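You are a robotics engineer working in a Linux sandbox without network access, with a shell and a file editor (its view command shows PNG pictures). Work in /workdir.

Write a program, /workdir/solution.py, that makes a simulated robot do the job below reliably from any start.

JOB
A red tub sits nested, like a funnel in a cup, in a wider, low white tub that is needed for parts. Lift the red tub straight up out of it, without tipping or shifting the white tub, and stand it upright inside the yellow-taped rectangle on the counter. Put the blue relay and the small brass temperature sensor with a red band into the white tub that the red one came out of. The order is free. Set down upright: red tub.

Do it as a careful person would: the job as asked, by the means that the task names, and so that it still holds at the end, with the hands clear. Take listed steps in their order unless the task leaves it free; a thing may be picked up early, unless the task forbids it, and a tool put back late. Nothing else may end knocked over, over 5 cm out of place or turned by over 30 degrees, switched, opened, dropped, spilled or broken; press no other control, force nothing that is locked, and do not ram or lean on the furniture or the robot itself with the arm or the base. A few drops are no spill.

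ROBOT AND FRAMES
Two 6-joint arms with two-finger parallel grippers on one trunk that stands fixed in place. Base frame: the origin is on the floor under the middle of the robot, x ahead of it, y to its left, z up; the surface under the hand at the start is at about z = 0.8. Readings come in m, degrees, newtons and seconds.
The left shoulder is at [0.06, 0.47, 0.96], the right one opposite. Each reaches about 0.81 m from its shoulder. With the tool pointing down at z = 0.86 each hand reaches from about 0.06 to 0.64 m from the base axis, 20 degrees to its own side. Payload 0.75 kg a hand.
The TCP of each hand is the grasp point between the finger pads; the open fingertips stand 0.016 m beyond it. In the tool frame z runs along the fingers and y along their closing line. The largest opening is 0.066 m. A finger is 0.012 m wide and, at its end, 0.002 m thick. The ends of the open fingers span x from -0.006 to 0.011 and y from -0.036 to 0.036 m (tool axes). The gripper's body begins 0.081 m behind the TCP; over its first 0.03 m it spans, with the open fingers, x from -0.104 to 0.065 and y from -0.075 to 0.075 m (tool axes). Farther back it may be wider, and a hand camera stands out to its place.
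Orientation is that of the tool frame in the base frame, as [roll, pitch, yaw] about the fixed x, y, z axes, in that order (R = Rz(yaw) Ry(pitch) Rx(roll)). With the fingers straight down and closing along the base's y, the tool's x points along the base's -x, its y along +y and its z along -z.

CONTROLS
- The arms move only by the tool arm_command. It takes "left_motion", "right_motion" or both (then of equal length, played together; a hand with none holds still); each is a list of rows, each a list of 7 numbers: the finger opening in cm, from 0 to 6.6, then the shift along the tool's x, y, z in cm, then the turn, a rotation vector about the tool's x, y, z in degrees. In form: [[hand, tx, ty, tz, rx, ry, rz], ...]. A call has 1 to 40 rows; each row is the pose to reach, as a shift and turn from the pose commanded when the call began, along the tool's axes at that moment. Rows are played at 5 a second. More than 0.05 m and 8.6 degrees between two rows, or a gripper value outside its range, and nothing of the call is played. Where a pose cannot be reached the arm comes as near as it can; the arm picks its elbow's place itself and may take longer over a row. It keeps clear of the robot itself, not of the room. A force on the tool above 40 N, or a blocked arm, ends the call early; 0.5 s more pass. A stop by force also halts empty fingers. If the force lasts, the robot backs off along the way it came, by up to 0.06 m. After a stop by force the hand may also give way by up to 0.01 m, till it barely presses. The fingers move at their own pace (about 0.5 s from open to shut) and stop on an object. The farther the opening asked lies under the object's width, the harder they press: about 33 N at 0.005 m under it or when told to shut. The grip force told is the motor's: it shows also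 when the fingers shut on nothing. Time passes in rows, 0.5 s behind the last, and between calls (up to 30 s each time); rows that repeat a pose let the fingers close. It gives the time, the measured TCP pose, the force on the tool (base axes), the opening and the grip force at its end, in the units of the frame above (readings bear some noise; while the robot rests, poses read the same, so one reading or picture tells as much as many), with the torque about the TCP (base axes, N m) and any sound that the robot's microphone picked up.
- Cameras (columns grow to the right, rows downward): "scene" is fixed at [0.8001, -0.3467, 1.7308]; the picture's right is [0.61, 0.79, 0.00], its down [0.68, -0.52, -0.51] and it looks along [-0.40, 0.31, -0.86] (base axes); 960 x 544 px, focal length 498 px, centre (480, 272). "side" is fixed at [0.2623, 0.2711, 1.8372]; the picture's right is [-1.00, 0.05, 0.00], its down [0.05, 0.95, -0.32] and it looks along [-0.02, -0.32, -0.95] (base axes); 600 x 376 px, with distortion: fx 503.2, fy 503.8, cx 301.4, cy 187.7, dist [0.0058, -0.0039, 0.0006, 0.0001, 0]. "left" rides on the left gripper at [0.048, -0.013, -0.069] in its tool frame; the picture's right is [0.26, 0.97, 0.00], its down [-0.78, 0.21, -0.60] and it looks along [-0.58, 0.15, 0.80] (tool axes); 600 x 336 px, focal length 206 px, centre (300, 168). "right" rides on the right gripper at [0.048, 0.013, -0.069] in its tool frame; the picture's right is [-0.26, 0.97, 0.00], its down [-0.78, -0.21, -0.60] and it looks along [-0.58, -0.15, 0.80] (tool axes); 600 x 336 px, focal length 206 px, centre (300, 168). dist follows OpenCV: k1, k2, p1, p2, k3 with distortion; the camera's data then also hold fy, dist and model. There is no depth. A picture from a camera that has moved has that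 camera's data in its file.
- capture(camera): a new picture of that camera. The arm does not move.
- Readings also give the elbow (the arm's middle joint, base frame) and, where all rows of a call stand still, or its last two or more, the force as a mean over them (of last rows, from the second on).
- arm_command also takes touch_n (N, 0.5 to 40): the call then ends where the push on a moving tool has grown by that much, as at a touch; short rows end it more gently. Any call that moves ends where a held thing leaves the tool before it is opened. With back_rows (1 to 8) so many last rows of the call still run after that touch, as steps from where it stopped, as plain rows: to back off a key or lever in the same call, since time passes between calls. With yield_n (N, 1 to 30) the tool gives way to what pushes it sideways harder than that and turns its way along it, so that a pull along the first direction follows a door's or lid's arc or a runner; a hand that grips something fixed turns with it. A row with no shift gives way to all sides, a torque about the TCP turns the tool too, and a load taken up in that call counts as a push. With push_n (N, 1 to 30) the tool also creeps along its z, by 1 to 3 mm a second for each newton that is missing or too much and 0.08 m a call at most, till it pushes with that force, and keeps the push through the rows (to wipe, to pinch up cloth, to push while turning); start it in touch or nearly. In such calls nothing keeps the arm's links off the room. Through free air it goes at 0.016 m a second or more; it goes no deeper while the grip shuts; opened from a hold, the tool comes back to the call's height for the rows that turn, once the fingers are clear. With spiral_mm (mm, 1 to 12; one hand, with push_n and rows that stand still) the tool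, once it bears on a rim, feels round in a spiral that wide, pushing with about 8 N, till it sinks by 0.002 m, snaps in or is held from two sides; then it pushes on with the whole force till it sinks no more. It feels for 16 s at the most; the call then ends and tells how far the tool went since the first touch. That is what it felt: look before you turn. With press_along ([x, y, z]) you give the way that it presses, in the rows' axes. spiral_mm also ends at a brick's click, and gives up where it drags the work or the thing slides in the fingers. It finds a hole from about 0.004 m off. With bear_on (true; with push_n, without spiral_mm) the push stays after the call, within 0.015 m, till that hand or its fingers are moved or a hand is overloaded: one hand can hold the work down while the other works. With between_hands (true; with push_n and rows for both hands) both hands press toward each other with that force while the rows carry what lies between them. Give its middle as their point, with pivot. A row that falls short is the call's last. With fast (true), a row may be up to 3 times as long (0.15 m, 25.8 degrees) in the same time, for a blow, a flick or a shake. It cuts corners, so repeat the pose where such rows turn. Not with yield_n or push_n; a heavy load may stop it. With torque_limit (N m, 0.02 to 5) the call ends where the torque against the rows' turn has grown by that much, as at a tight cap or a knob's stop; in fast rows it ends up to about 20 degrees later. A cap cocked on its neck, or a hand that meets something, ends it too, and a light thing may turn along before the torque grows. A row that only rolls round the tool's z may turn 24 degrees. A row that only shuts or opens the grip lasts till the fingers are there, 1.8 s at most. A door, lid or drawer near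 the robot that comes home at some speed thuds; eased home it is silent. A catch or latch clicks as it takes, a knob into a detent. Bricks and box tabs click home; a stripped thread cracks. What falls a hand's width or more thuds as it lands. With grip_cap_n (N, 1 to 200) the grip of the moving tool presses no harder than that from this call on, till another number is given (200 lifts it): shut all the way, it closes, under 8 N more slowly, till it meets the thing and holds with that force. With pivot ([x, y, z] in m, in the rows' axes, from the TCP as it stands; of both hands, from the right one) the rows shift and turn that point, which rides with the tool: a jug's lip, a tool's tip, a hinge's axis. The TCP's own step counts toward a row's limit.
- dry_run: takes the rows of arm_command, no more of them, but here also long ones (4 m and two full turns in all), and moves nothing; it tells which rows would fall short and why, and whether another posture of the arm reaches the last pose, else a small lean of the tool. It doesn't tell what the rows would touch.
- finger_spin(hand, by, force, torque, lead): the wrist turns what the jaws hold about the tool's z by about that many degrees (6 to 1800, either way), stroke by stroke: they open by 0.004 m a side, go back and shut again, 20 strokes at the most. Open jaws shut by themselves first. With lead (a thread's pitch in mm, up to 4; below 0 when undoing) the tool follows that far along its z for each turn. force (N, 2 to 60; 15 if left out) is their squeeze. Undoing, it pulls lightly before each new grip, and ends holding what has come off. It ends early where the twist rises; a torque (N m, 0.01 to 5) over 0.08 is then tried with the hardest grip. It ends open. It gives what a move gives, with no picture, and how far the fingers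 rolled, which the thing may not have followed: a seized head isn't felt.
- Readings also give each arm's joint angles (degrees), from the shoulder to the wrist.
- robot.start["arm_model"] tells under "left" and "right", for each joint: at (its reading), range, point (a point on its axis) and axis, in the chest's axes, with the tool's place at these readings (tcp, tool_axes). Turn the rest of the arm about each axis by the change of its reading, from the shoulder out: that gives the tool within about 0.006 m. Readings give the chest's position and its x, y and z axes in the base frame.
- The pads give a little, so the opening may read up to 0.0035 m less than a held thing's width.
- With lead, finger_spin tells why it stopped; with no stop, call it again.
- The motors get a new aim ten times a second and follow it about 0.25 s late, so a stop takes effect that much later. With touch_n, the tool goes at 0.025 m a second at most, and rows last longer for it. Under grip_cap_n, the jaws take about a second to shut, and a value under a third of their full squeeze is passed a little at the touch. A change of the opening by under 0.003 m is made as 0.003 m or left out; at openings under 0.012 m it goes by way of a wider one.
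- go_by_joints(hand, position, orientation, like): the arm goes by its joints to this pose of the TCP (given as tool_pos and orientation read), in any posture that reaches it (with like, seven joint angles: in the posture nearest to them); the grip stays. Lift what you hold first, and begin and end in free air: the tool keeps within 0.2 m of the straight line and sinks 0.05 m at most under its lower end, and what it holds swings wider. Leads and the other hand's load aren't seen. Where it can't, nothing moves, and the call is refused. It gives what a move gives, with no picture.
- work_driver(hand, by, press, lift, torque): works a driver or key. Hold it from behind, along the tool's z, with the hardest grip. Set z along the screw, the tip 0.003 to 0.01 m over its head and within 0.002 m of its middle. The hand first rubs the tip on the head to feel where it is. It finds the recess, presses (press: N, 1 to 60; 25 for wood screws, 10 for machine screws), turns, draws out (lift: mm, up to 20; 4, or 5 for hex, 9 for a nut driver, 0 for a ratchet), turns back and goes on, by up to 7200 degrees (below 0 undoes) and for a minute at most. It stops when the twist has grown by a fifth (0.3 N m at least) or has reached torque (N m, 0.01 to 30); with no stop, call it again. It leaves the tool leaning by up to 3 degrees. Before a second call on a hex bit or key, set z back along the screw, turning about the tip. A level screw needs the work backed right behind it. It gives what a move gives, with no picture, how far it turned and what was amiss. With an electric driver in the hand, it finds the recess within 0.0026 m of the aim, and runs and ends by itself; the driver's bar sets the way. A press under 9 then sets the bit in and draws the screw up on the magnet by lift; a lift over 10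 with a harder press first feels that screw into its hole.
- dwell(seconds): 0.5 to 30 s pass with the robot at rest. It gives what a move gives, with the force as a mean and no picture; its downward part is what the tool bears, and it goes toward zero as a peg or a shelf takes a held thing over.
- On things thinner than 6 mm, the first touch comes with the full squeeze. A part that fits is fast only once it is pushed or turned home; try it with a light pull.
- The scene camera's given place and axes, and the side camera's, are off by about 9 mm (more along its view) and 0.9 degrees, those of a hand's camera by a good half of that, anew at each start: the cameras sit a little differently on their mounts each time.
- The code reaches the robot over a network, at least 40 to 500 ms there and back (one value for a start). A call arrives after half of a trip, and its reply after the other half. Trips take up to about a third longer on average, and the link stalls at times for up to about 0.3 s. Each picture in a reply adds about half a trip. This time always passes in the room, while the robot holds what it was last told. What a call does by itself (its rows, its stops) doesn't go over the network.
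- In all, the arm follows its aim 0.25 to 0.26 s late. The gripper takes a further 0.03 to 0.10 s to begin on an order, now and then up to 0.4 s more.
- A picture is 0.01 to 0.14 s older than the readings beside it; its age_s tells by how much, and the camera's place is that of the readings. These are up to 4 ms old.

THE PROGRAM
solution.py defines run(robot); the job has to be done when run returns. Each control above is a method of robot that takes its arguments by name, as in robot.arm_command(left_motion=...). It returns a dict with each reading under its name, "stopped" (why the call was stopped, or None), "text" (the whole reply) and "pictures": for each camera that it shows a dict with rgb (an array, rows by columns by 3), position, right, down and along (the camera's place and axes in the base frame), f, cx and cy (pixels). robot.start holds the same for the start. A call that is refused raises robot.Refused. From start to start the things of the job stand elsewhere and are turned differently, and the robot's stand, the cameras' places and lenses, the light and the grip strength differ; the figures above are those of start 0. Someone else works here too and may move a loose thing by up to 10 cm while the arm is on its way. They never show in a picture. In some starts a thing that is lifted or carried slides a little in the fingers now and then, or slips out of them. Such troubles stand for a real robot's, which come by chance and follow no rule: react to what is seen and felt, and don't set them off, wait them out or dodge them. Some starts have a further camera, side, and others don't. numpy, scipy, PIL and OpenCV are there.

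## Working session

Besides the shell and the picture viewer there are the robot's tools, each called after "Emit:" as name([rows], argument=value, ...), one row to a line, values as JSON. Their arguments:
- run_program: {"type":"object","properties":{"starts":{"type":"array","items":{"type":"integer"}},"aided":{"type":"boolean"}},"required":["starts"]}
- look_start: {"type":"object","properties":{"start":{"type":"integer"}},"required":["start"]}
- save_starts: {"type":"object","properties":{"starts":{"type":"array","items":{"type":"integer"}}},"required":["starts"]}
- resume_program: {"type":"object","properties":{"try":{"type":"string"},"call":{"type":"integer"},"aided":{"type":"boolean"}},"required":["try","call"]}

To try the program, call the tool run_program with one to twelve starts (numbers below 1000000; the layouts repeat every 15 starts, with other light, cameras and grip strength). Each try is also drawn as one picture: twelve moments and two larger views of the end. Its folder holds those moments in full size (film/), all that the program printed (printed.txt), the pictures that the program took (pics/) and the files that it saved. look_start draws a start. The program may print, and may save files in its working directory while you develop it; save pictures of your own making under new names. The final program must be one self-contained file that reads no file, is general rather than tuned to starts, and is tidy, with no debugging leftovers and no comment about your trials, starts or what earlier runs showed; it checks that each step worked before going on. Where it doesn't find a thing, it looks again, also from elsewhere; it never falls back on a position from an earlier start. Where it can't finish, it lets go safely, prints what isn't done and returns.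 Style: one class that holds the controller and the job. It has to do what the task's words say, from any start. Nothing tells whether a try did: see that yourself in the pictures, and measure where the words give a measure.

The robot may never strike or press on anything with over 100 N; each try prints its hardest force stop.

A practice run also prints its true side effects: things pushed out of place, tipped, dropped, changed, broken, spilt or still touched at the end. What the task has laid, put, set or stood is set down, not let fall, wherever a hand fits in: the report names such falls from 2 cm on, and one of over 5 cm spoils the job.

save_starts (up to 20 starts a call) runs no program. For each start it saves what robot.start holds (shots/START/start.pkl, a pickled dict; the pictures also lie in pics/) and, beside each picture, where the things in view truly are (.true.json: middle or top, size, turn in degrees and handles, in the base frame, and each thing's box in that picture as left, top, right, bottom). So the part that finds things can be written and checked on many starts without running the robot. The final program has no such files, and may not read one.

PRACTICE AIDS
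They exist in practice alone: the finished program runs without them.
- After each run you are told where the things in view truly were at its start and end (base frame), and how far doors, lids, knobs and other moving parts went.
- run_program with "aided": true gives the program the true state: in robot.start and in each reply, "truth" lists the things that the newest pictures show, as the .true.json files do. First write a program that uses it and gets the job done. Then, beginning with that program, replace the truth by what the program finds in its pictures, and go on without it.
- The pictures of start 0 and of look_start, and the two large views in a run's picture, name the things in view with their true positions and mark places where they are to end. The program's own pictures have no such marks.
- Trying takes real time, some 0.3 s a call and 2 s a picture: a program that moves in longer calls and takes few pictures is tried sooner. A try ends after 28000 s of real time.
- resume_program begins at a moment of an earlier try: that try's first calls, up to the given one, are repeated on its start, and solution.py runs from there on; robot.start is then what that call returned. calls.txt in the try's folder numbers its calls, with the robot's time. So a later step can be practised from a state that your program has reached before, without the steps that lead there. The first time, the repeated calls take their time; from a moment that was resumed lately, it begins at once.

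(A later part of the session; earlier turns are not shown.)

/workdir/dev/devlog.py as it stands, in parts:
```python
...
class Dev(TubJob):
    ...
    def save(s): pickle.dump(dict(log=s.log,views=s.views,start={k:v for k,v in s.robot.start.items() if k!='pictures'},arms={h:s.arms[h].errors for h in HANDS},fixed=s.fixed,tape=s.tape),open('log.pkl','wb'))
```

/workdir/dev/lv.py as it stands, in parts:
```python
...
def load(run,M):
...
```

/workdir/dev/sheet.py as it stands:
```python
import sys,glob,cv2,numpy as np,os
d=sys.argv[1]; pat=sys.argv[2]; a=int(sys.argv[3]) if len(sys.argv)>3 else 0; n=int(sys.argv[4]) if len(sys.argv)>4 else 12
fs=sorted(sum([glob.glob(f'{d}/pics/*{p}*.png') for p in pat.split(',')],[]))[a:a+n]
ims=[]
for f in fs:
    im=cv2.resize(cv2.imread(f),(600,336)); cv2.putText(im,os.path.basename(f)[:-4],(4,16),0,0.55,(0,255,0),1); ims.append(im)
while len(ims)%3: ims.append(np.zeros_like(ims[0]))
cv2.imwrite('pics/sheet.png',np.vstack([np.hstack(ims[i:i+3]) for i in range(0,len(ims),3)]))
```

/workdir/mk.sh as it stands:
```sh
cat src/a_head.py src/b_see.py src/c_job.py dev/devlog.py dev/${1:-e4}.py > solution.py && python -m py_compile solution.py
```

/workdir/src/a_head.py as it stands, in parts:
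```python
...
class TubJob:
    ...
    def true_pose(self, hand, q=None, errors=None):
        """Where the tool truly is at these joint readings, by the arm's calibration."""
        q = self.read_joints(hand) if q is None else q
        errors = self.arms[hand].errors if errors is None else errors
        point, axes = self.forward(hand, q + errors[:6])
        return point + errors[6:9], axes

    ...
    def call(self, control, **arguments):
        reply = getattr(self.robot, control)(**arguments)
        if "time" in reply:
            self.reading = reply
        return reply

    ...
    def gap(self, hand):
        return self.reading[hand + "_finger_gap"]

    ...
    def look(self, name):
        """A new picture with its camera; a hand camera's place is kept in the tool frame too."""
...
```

```bash
cd /workdir && python - <<'E'
import cv2,numpy as np
ims=[cv2.imread(f'runs/008_start5/film/{n}.png') for n in('05_66s','06_80s','07_86s','08_98s')]
print(ims[0].shape)
out=[cv2.resize(i[170:370,330:590],None,fx=3,fy=3,interpolation=cv2.INTER_CUBIC) for i in ims]
cv2.imwrite('pics/a.png',np.vstack([np.hstack(out[:2]),np.hstack(out[2:])]))
E
for r in 006_start0 006_start6 008_start14 008_start3; do echo $r; grep -v SIGHT runs/$r/dev.txt | grep -A14 'GRASP red' | cut -c1-170; done
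```

```text
(400, 640, 3)
006_start0
[23 67s] GRASP red tub right [ 0.4176 -0.1129  0.887 ] [49. -0.  0.] 0.024 0.0
[24 69s]   move right [ 0.4176 -0.1129  0.887 ] len 27 miss [ 0.1 -0.3  0.1] [ 0.1 -0.  -0.2] gap 0.024 F [1.9, 2.4, 7.0] True
[25 71s] FINGERS right 0.0 0.0037
[26 73s]   move right [ 0.4176 -0.1129  0.907 ] len 20 miss [-0.4 -1.1 -9. ] [-0.7  0.7  0.1] gap 0.0037 F [-1.8, -1.6, -11.3] True
[27 75s]   move right [ 0.4176 -0.1129  0.937 ] len 39 miss [-0.1 -0.8 -9.4] [-0.9  1.  -0.3] gap 0.0037 F [2.2, 0.6, -10.7] True
[28 78s]   move right [ 0.4176 -0.1129  0.972 ] len 44 miss [ 0.4  0.3 -8.8] [-0.6  0.5  0.3] gap 0.0037 F [2.6, 2.9, -10.0] True
[29 81s]   move right [ 0.5533 -0.2813  0.968 ] len 216 miss [-0.9 -0.  -4.7] [0.1 0.8 0. ] gap 0.0027 F [-25.7, -8.8, -8.5] True
[29 81s] SETDOWN right [ 0.5533 -0.2813  0.877 ] [25. -0.  0.]
[30 84s]   move right [ 0.5533 -0.2813  0.897 ] len 66 miss [-0.8  0.4 -2.3] [ 0.4  0.5 -0.3] gap 0.0027 F [3.3, 0.9, 4.2] True
[31 85s]   move right [ 0.5533 -0.2813  0.893 ] len 2 miss [-0.7  0.7 -2.3] [ 0.3  0.2 -0.1] gap 0.0027 F [4.3, 1.8, 2.1] True
[32 87s]   move right [ 0.5533 -0.2813  0.893 ] len 3 miss [-0.6  0.6 -2.3] [0.  0.1 0.1] gap 0.0027 F [-18.4, -7.5, -4.4] True
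[33 88s]   move right [ 0.5533 -0.2813  0.893 ] len 2 miss [ 0.1 -0.1 -0.1] [-0.2 -0.1  0.2] gap 0.0027 F [-4.0, -0.2, -8.7] True
[34 89s]   move right [ 0.5533 -0.2813  0.889 ] len 4 miss [-0.5  0.7 -1.7] [-0.   0.2 -0. ] gap 0.0027 F [3.7, 1.6, 3.8] True
[35 90s]   move right [ 0.5533 -0.2813  0.885 ] len 2 miss [-0.1  1.   2.4] [ 0.  0. -0.] gap 0.0027 F [3.0, 1.2, 2.9] True
[36 92s]   move right [ 0.5533 -0.2813  0.881 ] len 6 miss [ 1.5 -1.4  4.2] [ 0.1 -0.2 -0. ] gap 0.0027 F [5.4, 0.8, 8.1] True
006_start6
[23 68s] GRASP red tub right [ 0.4129 -0.1705  0.887 ] [45. -0.  0.] 0.024 0.0
[24 71s]   move right [ 0.4129 -0.1705  0.887 ] len 28 miss [-0.7 -0.4 -0.3] [ 0.1 -0.  -0.1] gap 0.0243 F [0.9, 1.4, 6.4] True
[25 72s] FINGERS right 0.0 0.0034
[26 74s]   move right [ 0.4129 -0.1705  0.907 ] len 20 miss [ -1.1  -2.1 -12. ] [-0.9  0.9 -0.3] gap 0.0033 F [2.5, 1.9, -11.8] True
[27 77s]   move right [ 0.4129 -0.1705  0.937 ] len 42 miss [-0.6 -1.2 -8.2] [-0.7  0.8  0.1] gap 0.0033 F [1.7, 1.5, -11.7] True
[28 79s]   move right [ 0.4129 -0.1705  0.972 ] len 43 miss [-0.3  0.5 -4.8] [-0.4  0.7 -0.2] gap 0.0033 F [2.5, 2.3, -10.6] True
[29 83s]   move right [ 0.5444 -0.3412  0.968 ] len 216 miss [-0.1  0.5 -4.1] [ 0.   0.5 -0. ] gap 0.0033 F [-22.3, -4.2, -6.9] True
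[29 83s] SETDOWN right [ 0.5444 -0.3412  0.877 ] [19. -0.  0.]
[30 86s]   move right [ 0.5444 -0.3412  0.897 ] len 67 miss [-1.4 -0.5 -2.4] [-0.2  0.6 -0.3] gap 0.0033 F [1.9, 0.7, 4.1] True
[31 87s]   move right [ 0.5444 -0.3412  0.893 ] len 2 miss [-0.4  0.1 -2.8] [0.  0.1 0.1] gap 0.0033 F [5.6, 0.9, 2.5] True
[32 88s]   move right [ 0.5444 -0.3412  0.893 ] len 3 miss [0.4 0.2 0.8] [ 0.   0.1 -0.1] gap 0.0033 F [-4.7, -1.4, -8.7] True
[33 90s]   move right [ 0.5444 -0.3412  0.889 ] len 5 miss [ 0.4 -0.1  1. ] [ 0.  -0.1 -0.1] gap 0.0033 F [2.2, 0.2, 4.0] True
[34 91s]   move right [ 0.5444 -0.3412  0.885 ] len 5 miss [-0.  -0.4  0.1] [-0.   0.  -0.1] gap 0.0033 F [3.2, 0.3, 4.0] True
[35 93s]   move right [ 0.5444 -0.3412  0.881 ] len 4 miss [-0.   0.4  2.9] [ 0.1 -0.   0.1] gap 0.0033 F [-7.7, -1.8, 5.6] True
[36 94s]   move right [ 0.5444 -0.3412  0.877 ] len 7 miss [1.6 0.1 6. ] [ 0.1 -0.4  0.2] gap 0.0033 F [3.0, -0.2, 8.5] True
008_start14
[24 76s] GRASP red tub right [ 0.4773 -0.1891  0.8871] [-24.   4.   0.] 0.024 0.66
[25 78s]   move right [ 0.4773 -0.1891  0.8871] len 28 miss [ 0.6 -0.7 -0. ] [ 0.  -0.   0.2] gap 0.0239 F [3.0, 2.2, 4.8] True
[26 80s] FINGERS right 0.0 0.004
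[27 82s]   move right [ 0.4773 -0.1891  0.9071] len 20 miss [-0.2 -0.9 -9.4] [-0.5  0.8 -0.1] gap 0.0037 F [-0.1, -0.7, -10.4] True
[28 85s]   move right [ 0.4773 -0.1891  0.9371] len 39 miss [-1.3 -0.1 -9.3] [-0.8  0.9  0.1] gap 0.0037 F [1.2, -0.6, -11.8] True
[29 88s]   move right [ 0.4773 -0.1891  0.9721] len 44 miss [-0.1  0.4 -5.3] [-0.5  0.3 -0. ] gap 0.0037 F [0.1, -1.0, -10.6] True
[30 91s]   move right [ 0.5899 -0.3416  0.9681] len 190 miss [-0.5  1.6 -2.8] [0.4 0.4 0.1] gap 0.0037 F [-28.4, -6.6, -9.8] True
[30 91s] SETDOWN right [ 0.5899 -0.3416  0.8771] [-44.   4.  -0.]
[31 94s]   move right [ 0.5899 -0.3416  0.8971] len 68 miss [ 0.1 -0.3 -1.5] [0.5 0.3 0.1] gap 0.0037 F [5.3, 1.8, 3.9] True
[32 96s]   move right [ 0.5899 -0.3416  0.8931] len 3 miss [-0.8 -0.6 -2.7] [ 0.1  0.2 -0.3] gap 0.0037 F [8.9, 0.2, 2.7] True
[33 97s]   move right [ 0.5899 -0.3416  0.8931] len 3 miss [-0.9 -0.5 -2.7] [-0.   0.2 -0.1] gap 0.0037 F [-19.7, -5.1, -4.3] True
[34 98s]   move right [ 0.5899 -0.3416  0.8931] len 3 miss [0.5 0.6 1.4] [-0.1 -0.1  0.1] gap 0.0037 F [-23.7, -5.9, -5.5] True
[35 100s]   move right [ 0.5899 -0.3416  0.8931] len 2 miss [ 0.  -0.9  0.2] [0.1 0.2 0.2] gap 0.0037 F [6.2, 2.7, -7.9] True
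[36 101s]   move right [ 0.5899 -0.3416  0.8891] len 4 miss [ 0.2 -0.9  2.7] [ 0.1 -0.  -0.1] gap 0.0037 F [3.1, -0.2, 4.7] True
[37 103s]   move right [ 0.5899 -0.3416  0.8851] len 7 miss [-0.2  0.3  1.7] [ 0.1 -0.  -0.1] gap 0.0037 F [1.9, -0.6, 3.5] True
008_start3
[26 77s] GRASP red tub right [ 0.4858 -0.1169  0.8872] [-3.  8. -0.] 0.024 1.16
[27 79s]   move right [ 0.4858 -0.1169  0.8872] len 27 miss [-0.1  0.3 -1.4] [ 0.2 -0.1 -0.1] gap 0.0244 F [5.7, 4.8, 6.2] True
[28 81s] FINGERS right 0.0 0.0037
[29 83s]   move right [ 0.4858 -0.1169  0.9072] len 23 miss [-1.1 -0.7 -8.9] [-0.6  0.8 -0.1] gap 0.0033 F [-2.7, -2.6, -11.8] True
[30 85s]   move right [ 0.4858 -0.1169  0.9372] len 39 miss [ 0.6  0.2 -5.7] [-0.6  0.6 -0.1] gap 0.0033 F [3.0, 3.4, -9.0] True
[31 88s]   move right [ 0.4858 -0.1169  0.9722] len 41 miss [ 0.3 -0.3 -4.4] [-0.4  0.3 -0.1] gap 0.0033 F [-2.6, -2.9, -13.1] True
[32 92s]   move right [ 0.5958 -0.3024  0.9682] len 215 miss [ 0.2  0.7 -7.3] [0.4 0.7 0.3] gap 0.0033 F [-32.9, -9.9, -10.8] True
[32 92s] SETDOWN right [ 0.5958 -0.3024  0.8772] [-25.   8.  -0.]
[33 94s]   move right [ 0.5958 -0.3024  0.8972] len 64 miss [-0.1  1.1 -1.9] [ 0.2  0.4 -0. ] gap 0.0033 F [7.1, 1.0, 4.5] True
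[34 96s]   move right [ 0.5958 -0.3024  0.8932] len 2 miss [-0.1  0.5  1.1] [ 0.   0.3 -0.1] gap 0.0033 F [27.5, 9.8, -2.2] True
[35 97s]   move right [ 0.5958 -0.3024  0.8892] len 5 miss [-0.4  0.3 -0.6] [0.1 0.1 0.1] gap 0.0033 F [31.4, 9.8, -2.8] True
[36 98s]   move right [ 0.5958 -0.3024  0.8852] len 3 miss [-0.3  0.5 -1.1] [ 0.2 -0.   0.2] gap 0.0033 F [5.9, 2.2, 4.1] True
[37 100s]   move right [ 0.5958 -0.3024  0.8812] len 3 miss [0.8 0.3 0.6] [ 0.1 -0.2  0.1] gap 0.0033 F [11.1, 2.9, 7.0] True
[38 101s]   move right [ 0.5958 -0.3024  0.8772] len 5 miss [ 1.3 -1.1  2.6] [ 0.1 -0.5 -0.1] gap 0.0037 F [18.9, 6.1, 11.9] True
[39 101s] LETGO {'centre': [0.621, -0.289, 0.843], 'yaw': -106.0, 'tilt': 0, 'foot_top_z': [0.8, 0.885]} {'centre': [0.499, -0.102, 0.834], 'yaw': -90.0, 'tilt': 0, 'foot
```

View /workdir/pics/a.png

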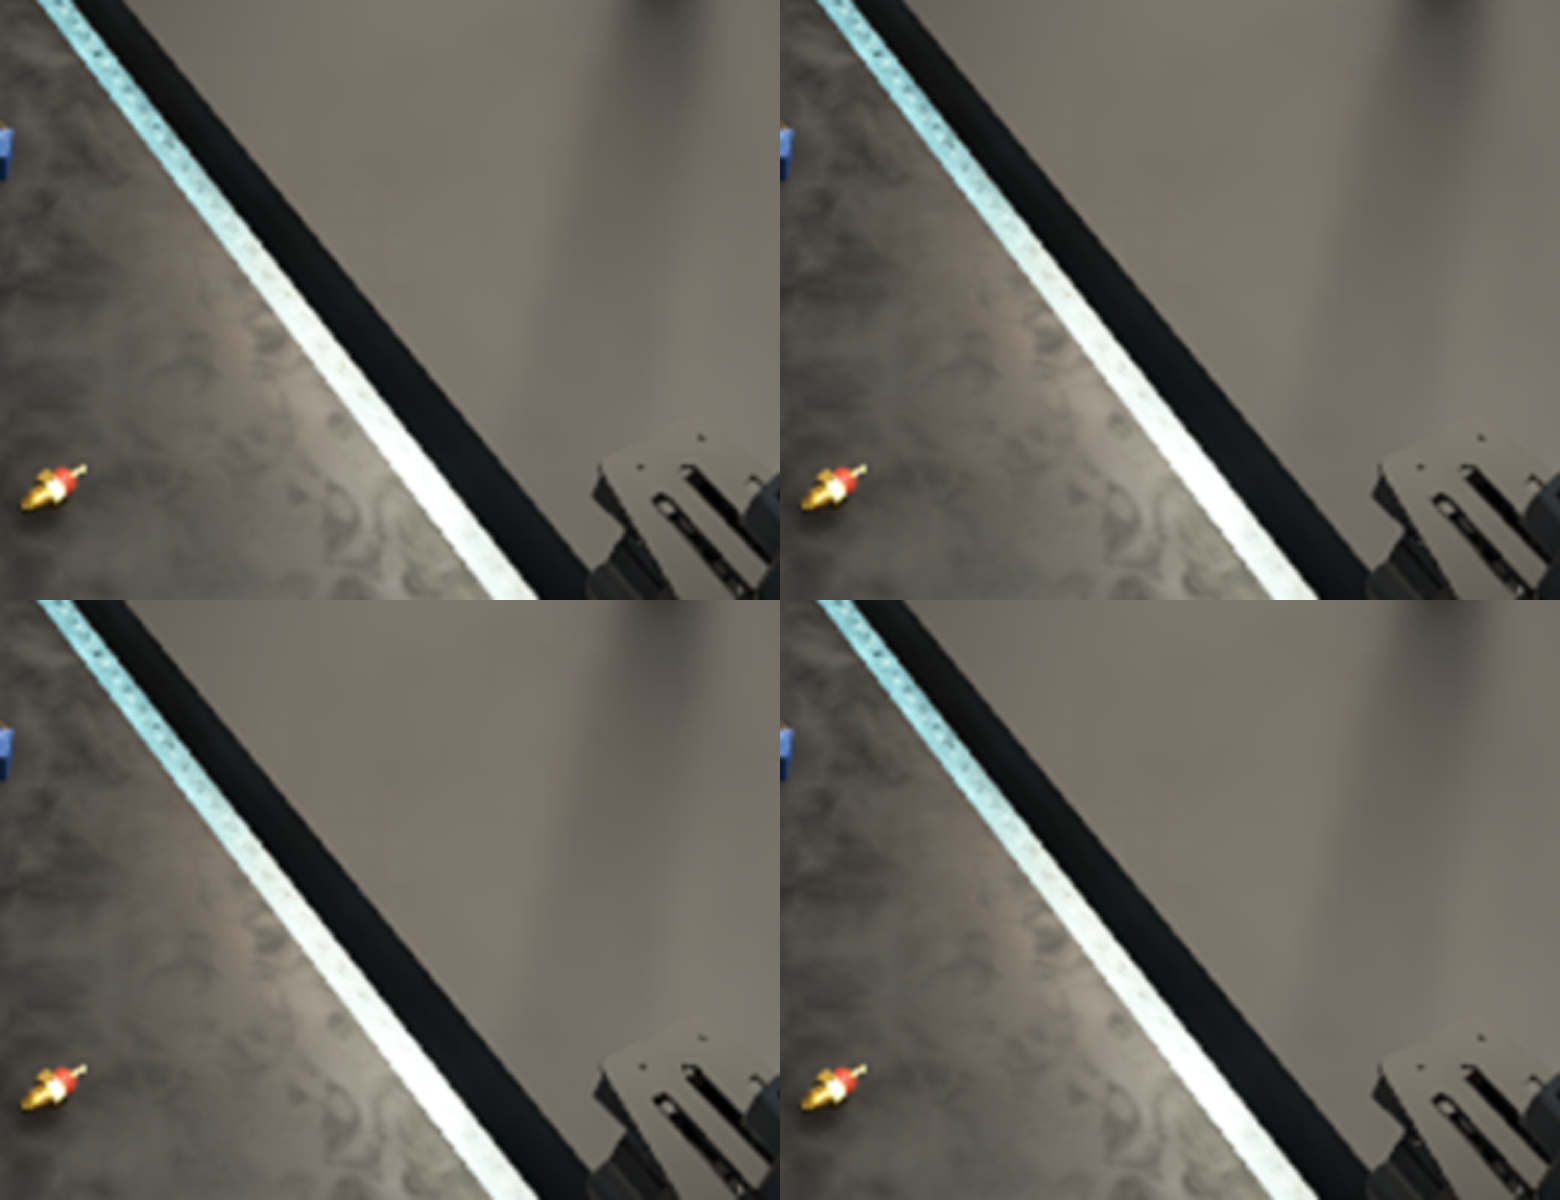

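```bash
cd /workdir && python - <<'E'
import cv2,numpy as np
ims=[cv2.imread(f'runs/008_start5/film/{n}.png') for n in('05_66s','06_80s','07_86s','08_98s')]
out=[cv2.resize(i[0:240,60:400],None,fx=2,fy=2,interpolation=cv2.INTER_CUBIC) for i in ims]
cv2.imwrite('pics/a.png',np.vstack([np.hstack(out[:2]),np.hstack(out[2:])]))
E
```

```text
(no output)
```

View /workdir/pics/a.png

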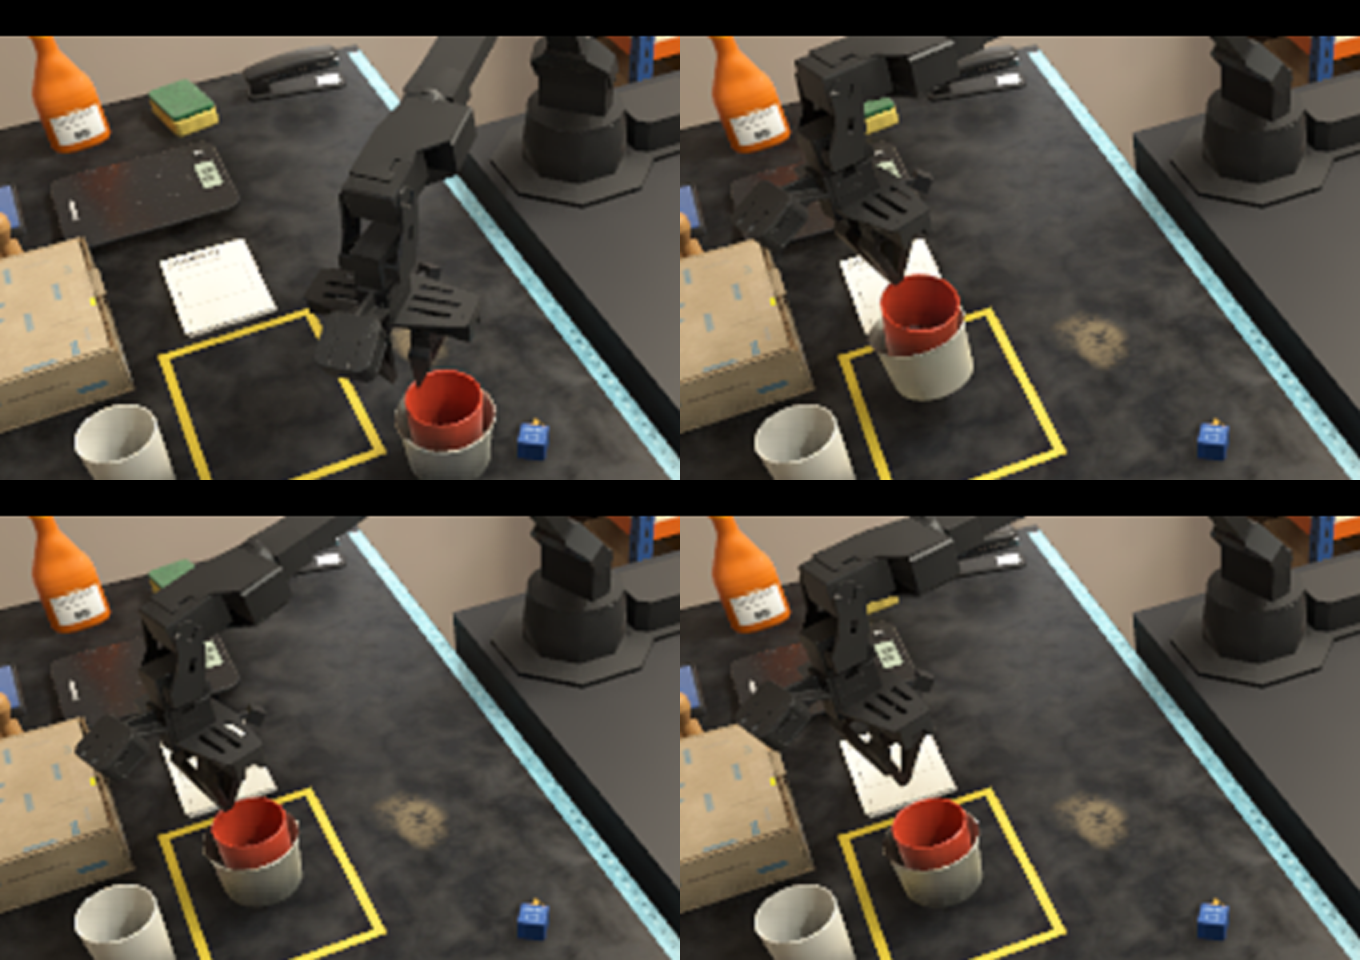

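```bash
cd /workdir && cat dev/e5.py; sed -n 18,30p runs/008_start5/calls.txt | cut -c1-200; python - <<'E'
import pickle
L=pickle.load(open('runs/008_start5/log.pkl','rb'))
print(repr(L['arms']['right']),L['tape'],L['fixed'])
for i in (24,25,26,27,28): print(i,L['log'][i][0],L['log'][i][2]['text'][:100].replace('\n','|'),'...',L['log'][i][2]['text'][-200:].replace('\n','|'))
E
```

```text
def run(robot):
    j=Dev(robot); h='right'; a=j.arms[h]
    a.errors=np.array([-0.003951364040827092, 0.0051301435611245064, -0.008112736518753228, -0.012381188001682043, 0.03623407078218611, -0.047752885842874314, -0.01068644683091468, 0.004493101868677318, -0.0008890348340678465, -0.005061338354146044, -0.002805584450048551, 0.007238374364429288, 0.0005437514678922318, 0.001345800303811792, -0.0041858827887389346, 0.005008144490011026]); a.calibrated=True; a.aim_known=False; j.tape=np.array([0.5312365293502808, -0.30972087383270264, 0.8, 1.5615879146937297]); j.nested=False
    j.places[WHITE_TUB]=np.array([0.386,-0.149,0.8,0])
    try:
        j.inspect(WHITE_TUB); tub=j.places[WHITE_TUB][:3].copy()
        def tt():
            j.look(h); t=j.thing('plastic tub'); return np.r_[t['centre'][:2],0.8],t['tilt']
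        off=tub-tt()[0]
        R=j.pointing(0.7); a.opening=0.025
        j.travel(h,tub+UP*0.1,R)
        for tipz in (0.024,0.014,0.007):
            c=tt()[0]+off; c+=R[:,0]*0.002
            j.settle(h,c+UP*(tipz+0.026),R); j.settle(h,c+UP*(tipz+0.016),R,0.02)
            t,tl=tt(); print('tipz',tipz,'centre',np.round((j.true_pose(h)[0]-t-off)@R*1000,1),'moved',np.round((t+off-c+R[:,0]*0.002)*1000,1))
            for th in range(0,360,45):
                d=R@j.heading(th*DEG)
                j.go(h,c+UP*(tipz+0.016)+d*0.02,R,0.02)
                t,tl=tt(); print(' ',th,np.round((j.true_pose(h)[0]-t-off)@R*1000,1),tl,end=';')
                j.go(h,c+UP*(tipz+0.016)-d*0.012,R,0.02)
            print()
    except Exception: print(traceback.format_exc())
    finally: j.save()
18 59.9 s arm_command
19 60.1 s capture
20 62.3 s arm_command
21 64.1 s arm_command
22 64.2 s capture
23 65.8 s arm_command
24 68.0 s arm_command
25 69.7 s arm_command
26 71.5 s arm_command
27 73.9 s arm_command
28 76.3 s arm_command
29 80.1 s arm_command
30 83.0 s arm_command
array([-2.28768373e-02,  2.56537539e-03, -7.22474294e-03,  6.02596584e-02,
       -5.39394582e-02, -1.09668464e-02, -3.23050602e-02, -1.37393590e-02,
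       -7.06147444e-05, -4.43340874e-03, -9.32856649e-04, -1.75161895e-03,
        1.46439428e-03, -3.13935880e-03, -1.01173661e-02,  5.28650655e-03]) [ 0.52672738 -0.27270761  0.8         1.56508398] {'scene': array([-0.01550825, -0.02021429, -0.00710449,  0.00686696, -0.01819284,
       -0.00057839,  0.00237496]), 'side': array([-0.01389562, -0.00753464, -0.00888153, -0.00815029,  0.00053524,
        0.00321338,  0.00218949])}
24 arm_command time: 69.7|left_tool_pos: [0.3167, 0.4702, 1.0603]|left_orientation: [-179.1, 0.2, -180.0]|left_cont ... 251, -0.3121, 1.1639]|right joints allow a turn about the tool's z of: [180.0, -170.0]|chest position: [-0.0001, -0.0001, 0.9601]|chest axes: [[1.0, 0.0, 0.0001], [0.0, 1.0, 0.0], [-0.0001, 0.0, 1.0]]
25 arm_command time: 71.5|left_tool_pos: [0.3167, 0.4702, 1.0603]|left_orientation: [-179.1, 0.2, -180.0]|left_cont ... elbow: [0.225, -0.3118, 1.1632]|right joints allow a turn about the tool's z of: [180.0, -170.0]|chest position: [-0.0, -0.0001, 0.9601]|chest axes: [[1.0, 0.0, 0.0], [0.0, 1.0, 0.0], [0.0, 0.0, 1.0]]
26 arm_command time: 73.9|left_tool_pos: [0.3167, 0.4702, 1.0603]|left_orientation: [-179.1, 0.2, -180.0]|left_cont ... elbow: [0.2209, -0.3141, 1.168]|right joints allow a turn about the tool's z of: [180.0, -170.0]|chest position: [-0.0, -0.0001, 0.9601]|chest axes: [[1.0, 0.0, 0.0], [0.0, 1.0, 0.0], [0.0, 0.0, 1.0]]
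27 arm_command time: 76.3|left_tool_pos: [0.3167, 0.4702, 1.0603]|left_orientation: [-179.1, 0.2, -180.0]|left_cont ... _elbow: [0.2201, -0.317, 1.171]|right joints allow a turn about the tool's z of: [180.0, -170.0]|chest position: [-0.0, -0.0001, 0.9601]|chest axes: [[1.0, 0.0, 0.0], [0.0, 1.0, 0.0], [0.0, 0.0, 1.0]]
28 arm_command time: 80.1|left_tool_pos: [0.3167, 0.4702, 1.0603]|left_orientation: [-179.1, 0.2, -180.0]|left_cont ... t_elbow: [0.292, -0.382, 1.139]|right joints allow a turn about the tool's z of: [170.0, -170.0]|chest position: [-0.0, -0.0001, 0.9601]|chest axes: [[1.0, 0.0, 0.0], [0.0, 1.0, 0.0], [0.0, 0.0, 1.0]]
```

```bash
cd /workdir && cat > dev/e6.py <<'E'
def run(robot):
    j=Dev(robot); h='right'; a=j.arms[h]
    a.errors=np.array([-2.28768373e-02,  2.56537539e-03, -7.22474294e-03,  6.02596584e-02,
       -5.39394582e-02, -1.09668464e-02, -3.23050602e-02, -1.37393590e-02,
       -7.06147444e-05, -4.43340874e-03, -9.32856649e-04, -1.75161895e-03,
        1.46439428e-03, -3.13935880e-03, -1.01173661e-02,  5.28650655e-03]); a.calibrated=True; a.opening=0
    def tt(tag):
        j.look(h); j.look('scene')
        print(tag,round(j.reading['time'],1),j.true_pose(h)[0],j.gap(h),[ [t[k] for k in('centre','yaw','tilt','foot_top_z')] for t in j.tr if t['name'] in('tub of nuts','plastic tub')])
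    try:
        tt('start')
        for i in range(6):
            j.call('arm_command',right_motion=[[0,0,0,-0.25*k,0,0,0] for k in range(1,5)]); tt('up')
        for i in range(3):
            j.call('dwell',seconds=3); tt('wait')
    except Exception: print(traceback.format_exc())
    finally: j.save()
E
sh mk.sh e6
```

```text
(no output)
```

Emit:
resume_program(try="008_start5", call=25, aided=true)

```text
start 5: the program ran to its end; ended at 70 s after 2 calls; force stops 0; side effects: nut tub is still touched; picture: runs/009_start5/film.png
truly, at the start (base frame, m): tub of nuts middle [0.4, -0.1, 0.846], turned -90.0 degrees; packing area top [0.545, -0.26, 0.8], turned -90.0 degrees; relay middle [0.317, -0.074, 0.813], turned 144.0 degrees; plastic tub middle [0.4, -0.1, 0.833], turned -90.0 degrees; temperature sensor middle [0.397, 0.166, 0.809], turned 99.0 degrees; control module M 52 middle [0.535, 0.05, 0.813], turned -84.0 degrees; cable lug middle [0.522, 0.229, 0.815], turned 172.0 degrees; cable lug middle [0.518, 0.239, 0.807], turned 96.0 degrees; cable lug middle [0.51, 0.254, 0.811], turned -95.0 degrees; cable lug middle [0.511, 0.26, 0.808], turned -27.0 degrees; cable lug middle [0.529, 0.236, 0.807], turned 95.0 degrees; cable lug middle [0.539, 0.229, 0.811], turned 127.0 degrees; cable lug middle [0.516, 0.252, 0.804], turned -139.0 degrees; cable lug middle [0.525, 0.283, 0.812], turned 69.0 degrees; cable lug middle [0.536, 0.267, 0.807], turned -44.0 degrees; cable lug middle [0.565, 0.243, 0.81], turned 58.0 degrees
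truly, at the end (base frame, m): tub of nuts middle [0.4, -0.1, 0.846], turned -89.0 degrees; packing area top [0.545, -0.26, 0.8], turned -90.0 degrees; relay middle [0.317, -0.074, 0.813], turned 144.0 degrees; plastic tub middle [0.4, -0.1, 0.833], turned -90.0 degrees; temperature sensor middle [0.397, 0.166, 0.809], turned 99.0 degrees; relay middle [0.595, -0.093, 0.813], turned -70.0 degrees; control module M 52 middle [0.535, 0.05, 0.813], turned -84.0 degrees; weighing tub middle [0.69, -0.2, 0.843], turned -90.0 degrees; marker pen middle [0.65, 0.03, 0.809], turned -85.0 degrees; organiser lid middle [0.452, 0.687, 0.884], turned to 147.0 degrees (shut 0.0, open 140.0); left catch middle [0.527, 0.541, 0.844], turned to 0.0 degrees (shut 0.0, open 110.0); open organiser middle [0.31, 0.688, 0.821], turned -90.0 degrees; right catch middle [0.548, 0.392, 0.844], turned to 0.0 degrees (shut 0.0, open 110.0); test button middle [0.774, -0.068, 0.855], slid to -0.0 (shut 0.0, open 0.003); tester power switch middle [0.769, -0.024, 0.867], turned to 0.0 degrees (shut 0.0, open 44.0); organiser lid middle [0.612, 0.477, 0.845], turned to -0.0 degrees (shut 0.0, open 140.0)
truly, parts that move: organiser lid turns from 0 (shut) to 140 (open) degrees: 147 at the start, 147 to 147 on the way, 147 at the end; left catch turns from 0 (shut) to 110 (open) degrees: 0 at the start, 0 to 0 on the way, 0 at the end; right catch turns from 0 (shut) to 110 (open) degrees: 0 at the start, 0 to 0 on the way, 0 at the end; organiser lid turns from 0 (shut) to 140 (open) degrees: -0 at the start, -0 to -0 on the way, -0 at the end; mailer tab turns from 0 (shut) to 150 (open) degrees: 0 at the start, 0 to 0 on the way, 0 at the end; mailer tuck flap turns from -17 (shut) to 90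 (open) degrees: 0.5 at the start, 0.5 to 0.5 on the way, 0.5 at the end; organiser lid turns from 0 (shut) to 140 (open) degrees: 147 at the start, 147 to 147 on the way, 147 at the end; mailer lid turns from 0 (shut) to 125 (open) degrees: -0 at the start, -0 to -0 on the way, -0 at the end
Traceback (most recent call last):
  File "solution.py", line 1093, in run
    tt('start')
    ~~^^^^^^^^^
  File "solution.py", line 1090, in tt
    j.look(h); j.look('scene')
               ~~~~~~^^^^^^^^^
  File "solution.py", line 1049, in look
    v=super().look(name); d=dict(vars(v)); d['rgb']=np.uint8(v.rgb); d['truth']=s.tr; d['n']=s.n
  File "solution.py", line 298, in look
    view.pose = self.camera_pose(view)
                ~~~~~~~~~~~~~~~~^^^^^^
  File "solution.py", line 306, in camera_pose
    return self.mount(view, self.fixed[view.name] if errors is None else errors)
                            ~~~~~~~~~~^^^^^^^^^^^
KeyError: 'scene'
```

```bash
cd /workdir && sed -i "s/a.opening=0$/a.opening=0; j.fixed={'scene':np.zeros(7)}/" dev/e6.py && sh mk.sh e6
```

```text
(no output)
```

Emit:
resume_program(try="008_start5", call=25, aided=true)

```text
start 5: the program ran to its end; ended at 93 s after 29 calls; force stops 0; side effects: nut tub is still touched; picture: runs/010_start5/film.png
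truly, at the start (base frame, m): tub of nuts middle [0.4, -0.1, 0.846], turned -90.0 degrees; packing area top [0.545, -0.26, 0.8], turned -90.0 degrees; relay middle [0.317, -0.074, 0.813], turned 144.0 degrees; plastic tub middle [0.4, -0.1, 0.833], turned -90.0 degrees; temperature sensor middle [0.397, 0.166, 0.809], turned 99.0 degrees; control module M 52 middle [0.535, 0.05, 0.813], turned -84.0 degrees; cable lug middle [0.522, 0.229, 0.815], turned 172.0 degrees; cable lug middle [0.518, 0.239, 0.807], turned 96.0 degrees; cable lug middle [0.51, 0.254, 0.811], turned -95.0 degrees; cable lug middle [0.511, 0.26, 0.808], turned -27.0 degrees; cable lug middle [0.529, 0.236, 0.807], turned 95.0 degrees; cable lug middle [0.539, 0.229, 0.811], turned 127.0 degrees; cable lug middle [0.516, 0.252, 0.804], turned -139.0 degrees; cable lug middle [0.525, 0.283, 0.812], turned 69.0 degrees; cable lug middle [0.536, 0.267, 0.807], turned -44.0 degrees; cable lug middle [0.565, 0.243, 0.81], turned 58.0 degrees
truly, at the end (base frame, m): tub of nuts middle [0.397, -0.1, 0.882], turned -89.0 degrees; packing area top [0.545, -0.26, 0.8], turned -90.0 degrees; relay middle [0.317, -0.074, 0.813], turned 144.0 degrees; plastic tub middle [0.4, -0.1, 0.834], turned -90.0 degrees; temperature sensor middle [0.397, 0.166, 0.809], turned 99.0 degrees; relay middle [0.595, -0.093, 0.813], turned -70.0 degrees; control module M 52 middle [0.535, 0.05, 0.813], turned -84.0 degrees; right catch middle [0.224, 0.614, 0.83], turned to 110.0 degrees (shut 0.0, open 110.0); weighing tub middle [0.69, -0.2, 0.843], turned -90.0 degrees; marker pen middle [0.65, 0.03, 0.809], turned -85.0 degrees; organiser lid middle [0.452, 0.687, 0.884], turned to 147.0 degrees (shut 0.0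, open 140.0); left catch middle [0.527, 0.541, 0.844], turned to 0.0 degrees (shut 0.0, open 110.0); open organiser middle [0.31, 0.688, 0.821], turned -90.0 degrees; right catch middle [0.548, 0.392, 0.844], turned to 0.0 degrees (shut 0.0, open 110.0); test button middle [0.774, -0.068, 0.855], slid to -0.0 (shut 0.0, open 0.003); tester power switch middle [0.769, -0.024, 0.867], turned to 0.0 degrees (shut 0.0, open 44.0)
truly, parts that move: right catch turns from 0 (shut) to 110 (open) degrees: 110 at the start, 110 to 110 on the way, 110 at the end; organiser lid turns from 0 (shut) to 140 (open) degrees: 147 at the start, 147 to 147 on the way, 147 at the end; left catch turns from 0 (shut) to 110 (open) degrees: 0 at the start, 0 to 0 on the way, 0 at the end; right catch turns from 0 (shut) to 110 (open) degrees: 0 at the start, 0 to 0 on the way, 0 at the end; test button slides from 0 (shut) to 3 (open) mm: -0 at the start, -0 to -0 on the way, -0 at the end; tester power switch turns from 0 (shut) to 44 (open) degrees: 0 at the start, 0 to 0 on the way, 0 at the end
start 69.7 [ 0.4102 -0.1324  0.887 ] 0.0039 [[[0.4, -0.1, 0.846], -89.0, 0, [0.804, 0.889]], [[0.4, -0.1, 0.833], -90.0, 0, [0.8, 0.867]]]
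up 71.4 [ 0.408  -0.1333  0.8884] 0.0039 [[[0.398, -0.102, 0.847], -89.0, 1, [0.804, 0.891]], [[0.4, -0.1, 0.834], -90.0, 0, [0.8, 0.867]]]
up 73.2 [ 0.4074 -0.1336  0.8939] 0.0037 [[[0.398, -0.103, 0.853], -90.0, 2, [0.808, 0.897]], [[0.4, -0.1, 0.834], -90.0, 0, [0.8, 0.867]]]
up 75.0 [ 0.4076 -0.1328  0.9008] 0.0037 [[[0.397, -0.102, 0.86], -89.0, 2, [0.815, 0.904]], [[0.4, -0.1, 0.834], -90.0, 0, [0.8, 0.867]]]
up 76.8 [ 0.4072 -0.1324  0.907 ] 0.0037 [[[0.397, -0.102, 0.866], -89.0, 3, [0.822, 0.91]], [[0.4, -0.1, 0.834], -90.0, 0, [0.8, 0.867]]]
up 78.5 [ 0.407  -0.1319  0.913 ] 0.0037 [[[0.396, -0.102, 0.872], -89.0, 3, [0.828, 0.916]], [[0.4, -0.1, 0.834], -90.0, 0, [0.8, 0.867]]]
up 80.3 [ 0.4079 -0.13    0.9233] 0.0037 [[[0.397, -0.1, 0.882], -89.0, 3, [0.838, 0.927]], [[0.4, -0.1, 0.834], -90.0, 0, [0.8, 0.867]]]
wait 84.3 [ 0.4079 -0.13    0.9233] 0.0037 [[[0.397, -0.1, 0.882], -89.0, 3, [0.838, 0.927]], [[0.4, -0.1, 0.834], -90.0, 0, [0.8, 0.867]]]
wait 88.2 [ 0.4079 -0.13    0.9233] 0.0037 [[[0.397, -0.1, 0.882], -89.0, 3, [0.838, 0.927]], [[0.4, -0.1, 0.834], -90.0, 0, [0.8, 0.867]]]
wait 92.2 [ 0.4079 -0.13    0.9234] 0.0037 [[[0.397, -0.1, 0.882], -89.0, 3, [0.837, 0.927]], [[0.4, -0.1, 0.834], -90.0, 0, [0.8, 0.867]]]
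```

```bash
cd /workdir && python - <<'E'
import pickle
L=pickle.load(open('runs/008_start5/log.pkl','rb'))
for i in range(21,36):
    r=L['log'][i][2]
    print(i+1,L['log'][i][0],r.get('time'),[ [t[k] for k in('centre','yaw','tilt','foot_top_z')] for t in r.get('truth') or [] if t['name'] in('tub of nuts','plastic tub')])
calls=[L['log'][i][1] for i in range(25,30)]
s=open('dev/e6.py').read()
a=s.index('        for i in range(6)'); b=s.index('    except')
s=s[:a]+"        for kw in CALLS:\n            j.call('arm_command',**kw); tt('c')\n"+s[b:]+'CALLS='+repr(calls)+'\n'
open('dev/e7.py','w').write(s)
E
sh mk.sh e7
```

```text
22 capture None [[[0.4, -0.1, 0.846], -90.0, 0, [0.804, 0.889]], [[0.4, -0.1, 0.833], -90.0, 0, [0.8, 0.867]]]
23 arm_command 65.8 [[[0.4, -0.1, 0.846], -90.0, 0, [0.804, 0.889]], [[0.4, -0.1, 0.833], -90.0, 0, [0.8, 0.867]]]
24 arm_command 68.0 [[[0.4, -0.1, 0.846], -90.0, 0, [0.804, 0.889]], [[0.4, -0.1, 0.833], -90.0, 0, [0.8, 0.867]]]
25 arm_command 69.7 [[[0.4, -0.1, 0.846], -89.0, 0, [0.804, 0.889]], [[0.4, -0.1, 0.833], -90.0, 0, [0.8, 0.867]]]
26 arm_command 71.5 [[[0.399, -0.103, 0.855], -89.0, 2, [0.81, 0.899]], [[0.4, -0.1, 0.834], -90.0, 0, [0.8, 0.867]]]
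27 arm_command 73.9 [[[0.408, -0.108, 0.868], -89.0, 14, [0.814, 0.922]], [[0.41, -0.107, 0.839], -88.0, 8, [0.796, 0.881]]]
28 arm_command 76.3 [[[0.41, -0.108, 0.903], -90.0, 15, [0.849, 0.957]], [[0.412, -0.107, 0.874], -88.0, 8, [0.832, 0.916]]]
29 arm_command 80.1 [[[0.549, -0.268, 0.901], -115.0, 14, [0.847, 0.954]], [[0.55, -0.268, 0.871], -113.0, 8, [0.829, 0.914]]]
30 arm_command 83.0 [[[0.545, -0.26, 0.846], -114.0, 0, [0.804, 0.889]], [[0.546, -0.265, 0.833], -115.0, 0, [0.8, 0.867]]]
31 arm_command 84.4 [[[0.546, -0.26, 0.847], -113.0, 1, [0.804, 0.89]], [[0.547, -0.264, 0.833], -114.0, 0, [0.8, 0.867]]]
32 arm_command 85.8 [[[0.545, -0.26, 0.846], -113.0, 0, [0.804, 0.889]], [[0.547, -0.264, 0.833], -114.0, 0, [0.8, 0.867]]]
33 arm_command 87.2 [[[0.545, -0.259, 0.846], -113.0, 0, [0.804, 0.889]], [[0.547, -0.264, 0.833], -114.0, 0, [0.8, 0.867]]]
34 arm_command 88.6 [[[0.545, -0.259, 0.846], -113.0, 0, [0.804, 0.889]], [[0.547, -0.264, 0.833], -114.0, 0, [0.8, 0.867]]]
35 arm_command 90.5 [[[0.546, -0.259, 0.846], -113.0, 0, [0.804, 0.889]], [[0.547, -0.263, 0.833], -114.0, 0, [0.799, 0.867]]]
36 capture None [[[0.546, -0.259, 0.846], -113.0, 0, [0.804, 0.889]], [[0.547, -0.263, 0.833], -114.0, 0, [0.799, 0.867]]]
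```

Emit:
resume_program(try="008_start5", call=25, aided=true)

```text
start 5: the program ran to its end; ended at 85 s after 17 calls; force stops 0; side effects: nut tub is still touched; picture: runs/011_start5/film.png
truly, at the start (base frame, m): tub of nuts middle [0.4, -0.1, 0.846], turned -90.0 degrees; packing area top [0.545, -0.26, 0.8], turned -90.0 degrees; relay middle [0.317, -0.074, 0.813], turned 144.0 degrees; plastic tub middle [0.4, -0.1, 0.833], turned -90.0 degrees; temperature sensor middle [0.397, 0.166, 0.809], turned 99.0 degrees; control module M 52 middle [0.535, 0.05, 0.813], turned -84.0 degrees; cable lug middle [0.522, 0.229, 0.815], turned 172.0 degrees; cable lug middle [0.518, 0.239, 0.807], turned 96.0 degrees; cable lug middle [0.51, 0.254, 0.811], turned -95.0 degrees; cable lug middle [0.511, 0.26, 0.808], turned -27.0 degrees; cable lug middle [0.529, 0.236, 0.807], turned 95.0 degrees; cable lug middle [0.539, 0.229, 0.811], turned 127.0 degrees; cable lug middle [0.516, 0.252, 0.804], turned -139.0 degrees; cable lug middle [0.525, 0.283, 0.812], turned 69.0 degrees; cable lug middle [0.536, 0.267, 0.807], turned -44.0 degrees; cable lug middle [0.565, 0.243, 0.81], turned 58.0 degrees
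truly, at the end (base frame, m): tub of nuts middle [0.543, -0.261, 0.852], turned -108.0 degrees; packing area top [0.545, -0.26, 0.8], turned -90.0 degrees; relay middle [0.317, -0.074, 0.813], turned 144.0 degrees; plastic tub middle [0.4, -0.1, 0.834], turned -90.0 degrees; temperature sensor middle [0.397, 0.166, 0.809], turned 99.0 degrees; weighing tub middle [0.69, -0.2, 0.843], turned -90.0 degrees; goods-in pad middle [0.545, -0.47, 0.804], turned 180.0 degrees; mailer tuck flap middle [0.675, -0.449, 0.838], turned to 0.5 degrees (shut -17.0, open 90.0); mailer left dust flap middle [0.757, -0.35, 0.844], turned to 0.6 degrees (shut -11.0, open 85.0); relay middle [0.595, -0.093, 0.813], turned -70.0 degrees; mailer tab middle [0.672, -0.47, 0.85], turned to 0.0 degrees (shut 0.0, open 150.0); mailer lid middle [0.758, -0.45, 0.862], turned to -0.0 degrees (shut 0.0, open 125.0); empty mailer middle [0.755, -0.45, 0.831], turned -90.0 degrees; right catch middle [0.224, 0.614, 0.83], turned to 110.0 degrees (shut 0.0, open 110.0); organiser lid middle [0.452, 0.687, 0.884], turned to 147.0 degrees (shut 0.0, open 140.0); left catch middle [0.527, 0.541, 0.844], turned to 0.0 degrees (shut 0.0, open 110.0)
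truly, parts that move: right catch turns from 0 (shut) to 110 (open) degrees: 110 at the start, 110 to 110 on the way, 110 at the end; organiser lid turns from 0 (shut) to 140 (open) degrees: 147 at the start, 147 to 147 on the way, 147 at the end; left catch turns from 0 (shut) to 110 (open) degrees: 0 at the start, 0 to 0 on the way, 0 at the end; right catch turns from 0 (shut) to 110 (open) degrees: 0 at the start, 0 to 0 on the way, 0 at the end; test button slides from 0 (shut) to 3 (open) mm: -0 at the start, -0 to -0 on the way, -0 at the end; tester power switch turns from 0 (shut) to 44 (open) degrees: 0 at the start, 0 to 0 on the way, 0 at the end; organiser lid turns from 0 (shut) to 140 (open) degrees: 147 at the start, 147 to 147 on the way, 147 at the end; organiser lid turns from 0 (shut) to 140 (open) degrees: -0 at the start, -0 to -0 on the way, -0 at the end
start 69.7 [ 0.4102 -0.1324  0.887 ] 0.0039 [[[0.4, -0.1, 0.846], -89.0, 0, [0.804, 0.889]], [[0.4, -0.1, 0.833], -90.0, 0, [0.8, 0.867]]]
c 71.9 [ 0.4092 -0.1331  0.8976] 0.0037 [[[0.399, -0.103, 0.856], -89.0, 2, [0.812, 0.901]], [[0.4, -0.1, 0.834], -90.0, 0, [0.8, 0.867]]]
c 74.6 [ 0.4104 -0.1326  0.9311] 0.0037 [[[0.401, -0.103, 0.89], -89.0, 3, [0.845, 0.934]], [[0.4, -0.1, 0.834], -90.0, 0, [0.8, 0.867]]]
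c 77.4 [ 0.4112 -0.1327  0.966 ] 0.0036 [[[0.401, -0.103, 0.923], -87.0, 3, [0.879, 0.968]], [[0.4, -0.1, 0.834], -90.0, 0, [0.8, 0.867]]]
c 81.6 [ 0.5424 -0.302   0.9658] 0.0036 [[[0.543, -0.261, 0.922], -112.0, 2, [0.877, 0.966]], [[0.4, -0.1, 0.834], -90.0, 0, [0.8, 0.867]]]
c 84.7 [ 0.5418 -0.3033  0.8964] 0.003 [[[0.543, -0.261, 0.852], -108.0, 2, [0.808, 0.896]], [[0.4, -0.1, 0.834], -90.0, 0, [0.8, 0.867]]]
```

```bash
cd /workdir && python dev/sheet.py runs/011_start5 right 0 6 && ls runs/008_start5/pics | head -20
```

```text
000_left.json
000_left.png
000_right.json
000_right.png
000_scene.json
000_scene.png
000_side.json
000_side.png
004_scene.json
004_scene.png
005_side.json
005_side.png
008_right.json
008_right.png
010_right.json
010_right.png
013_right.json
013_right.png
015_right.json
015_right.png
```

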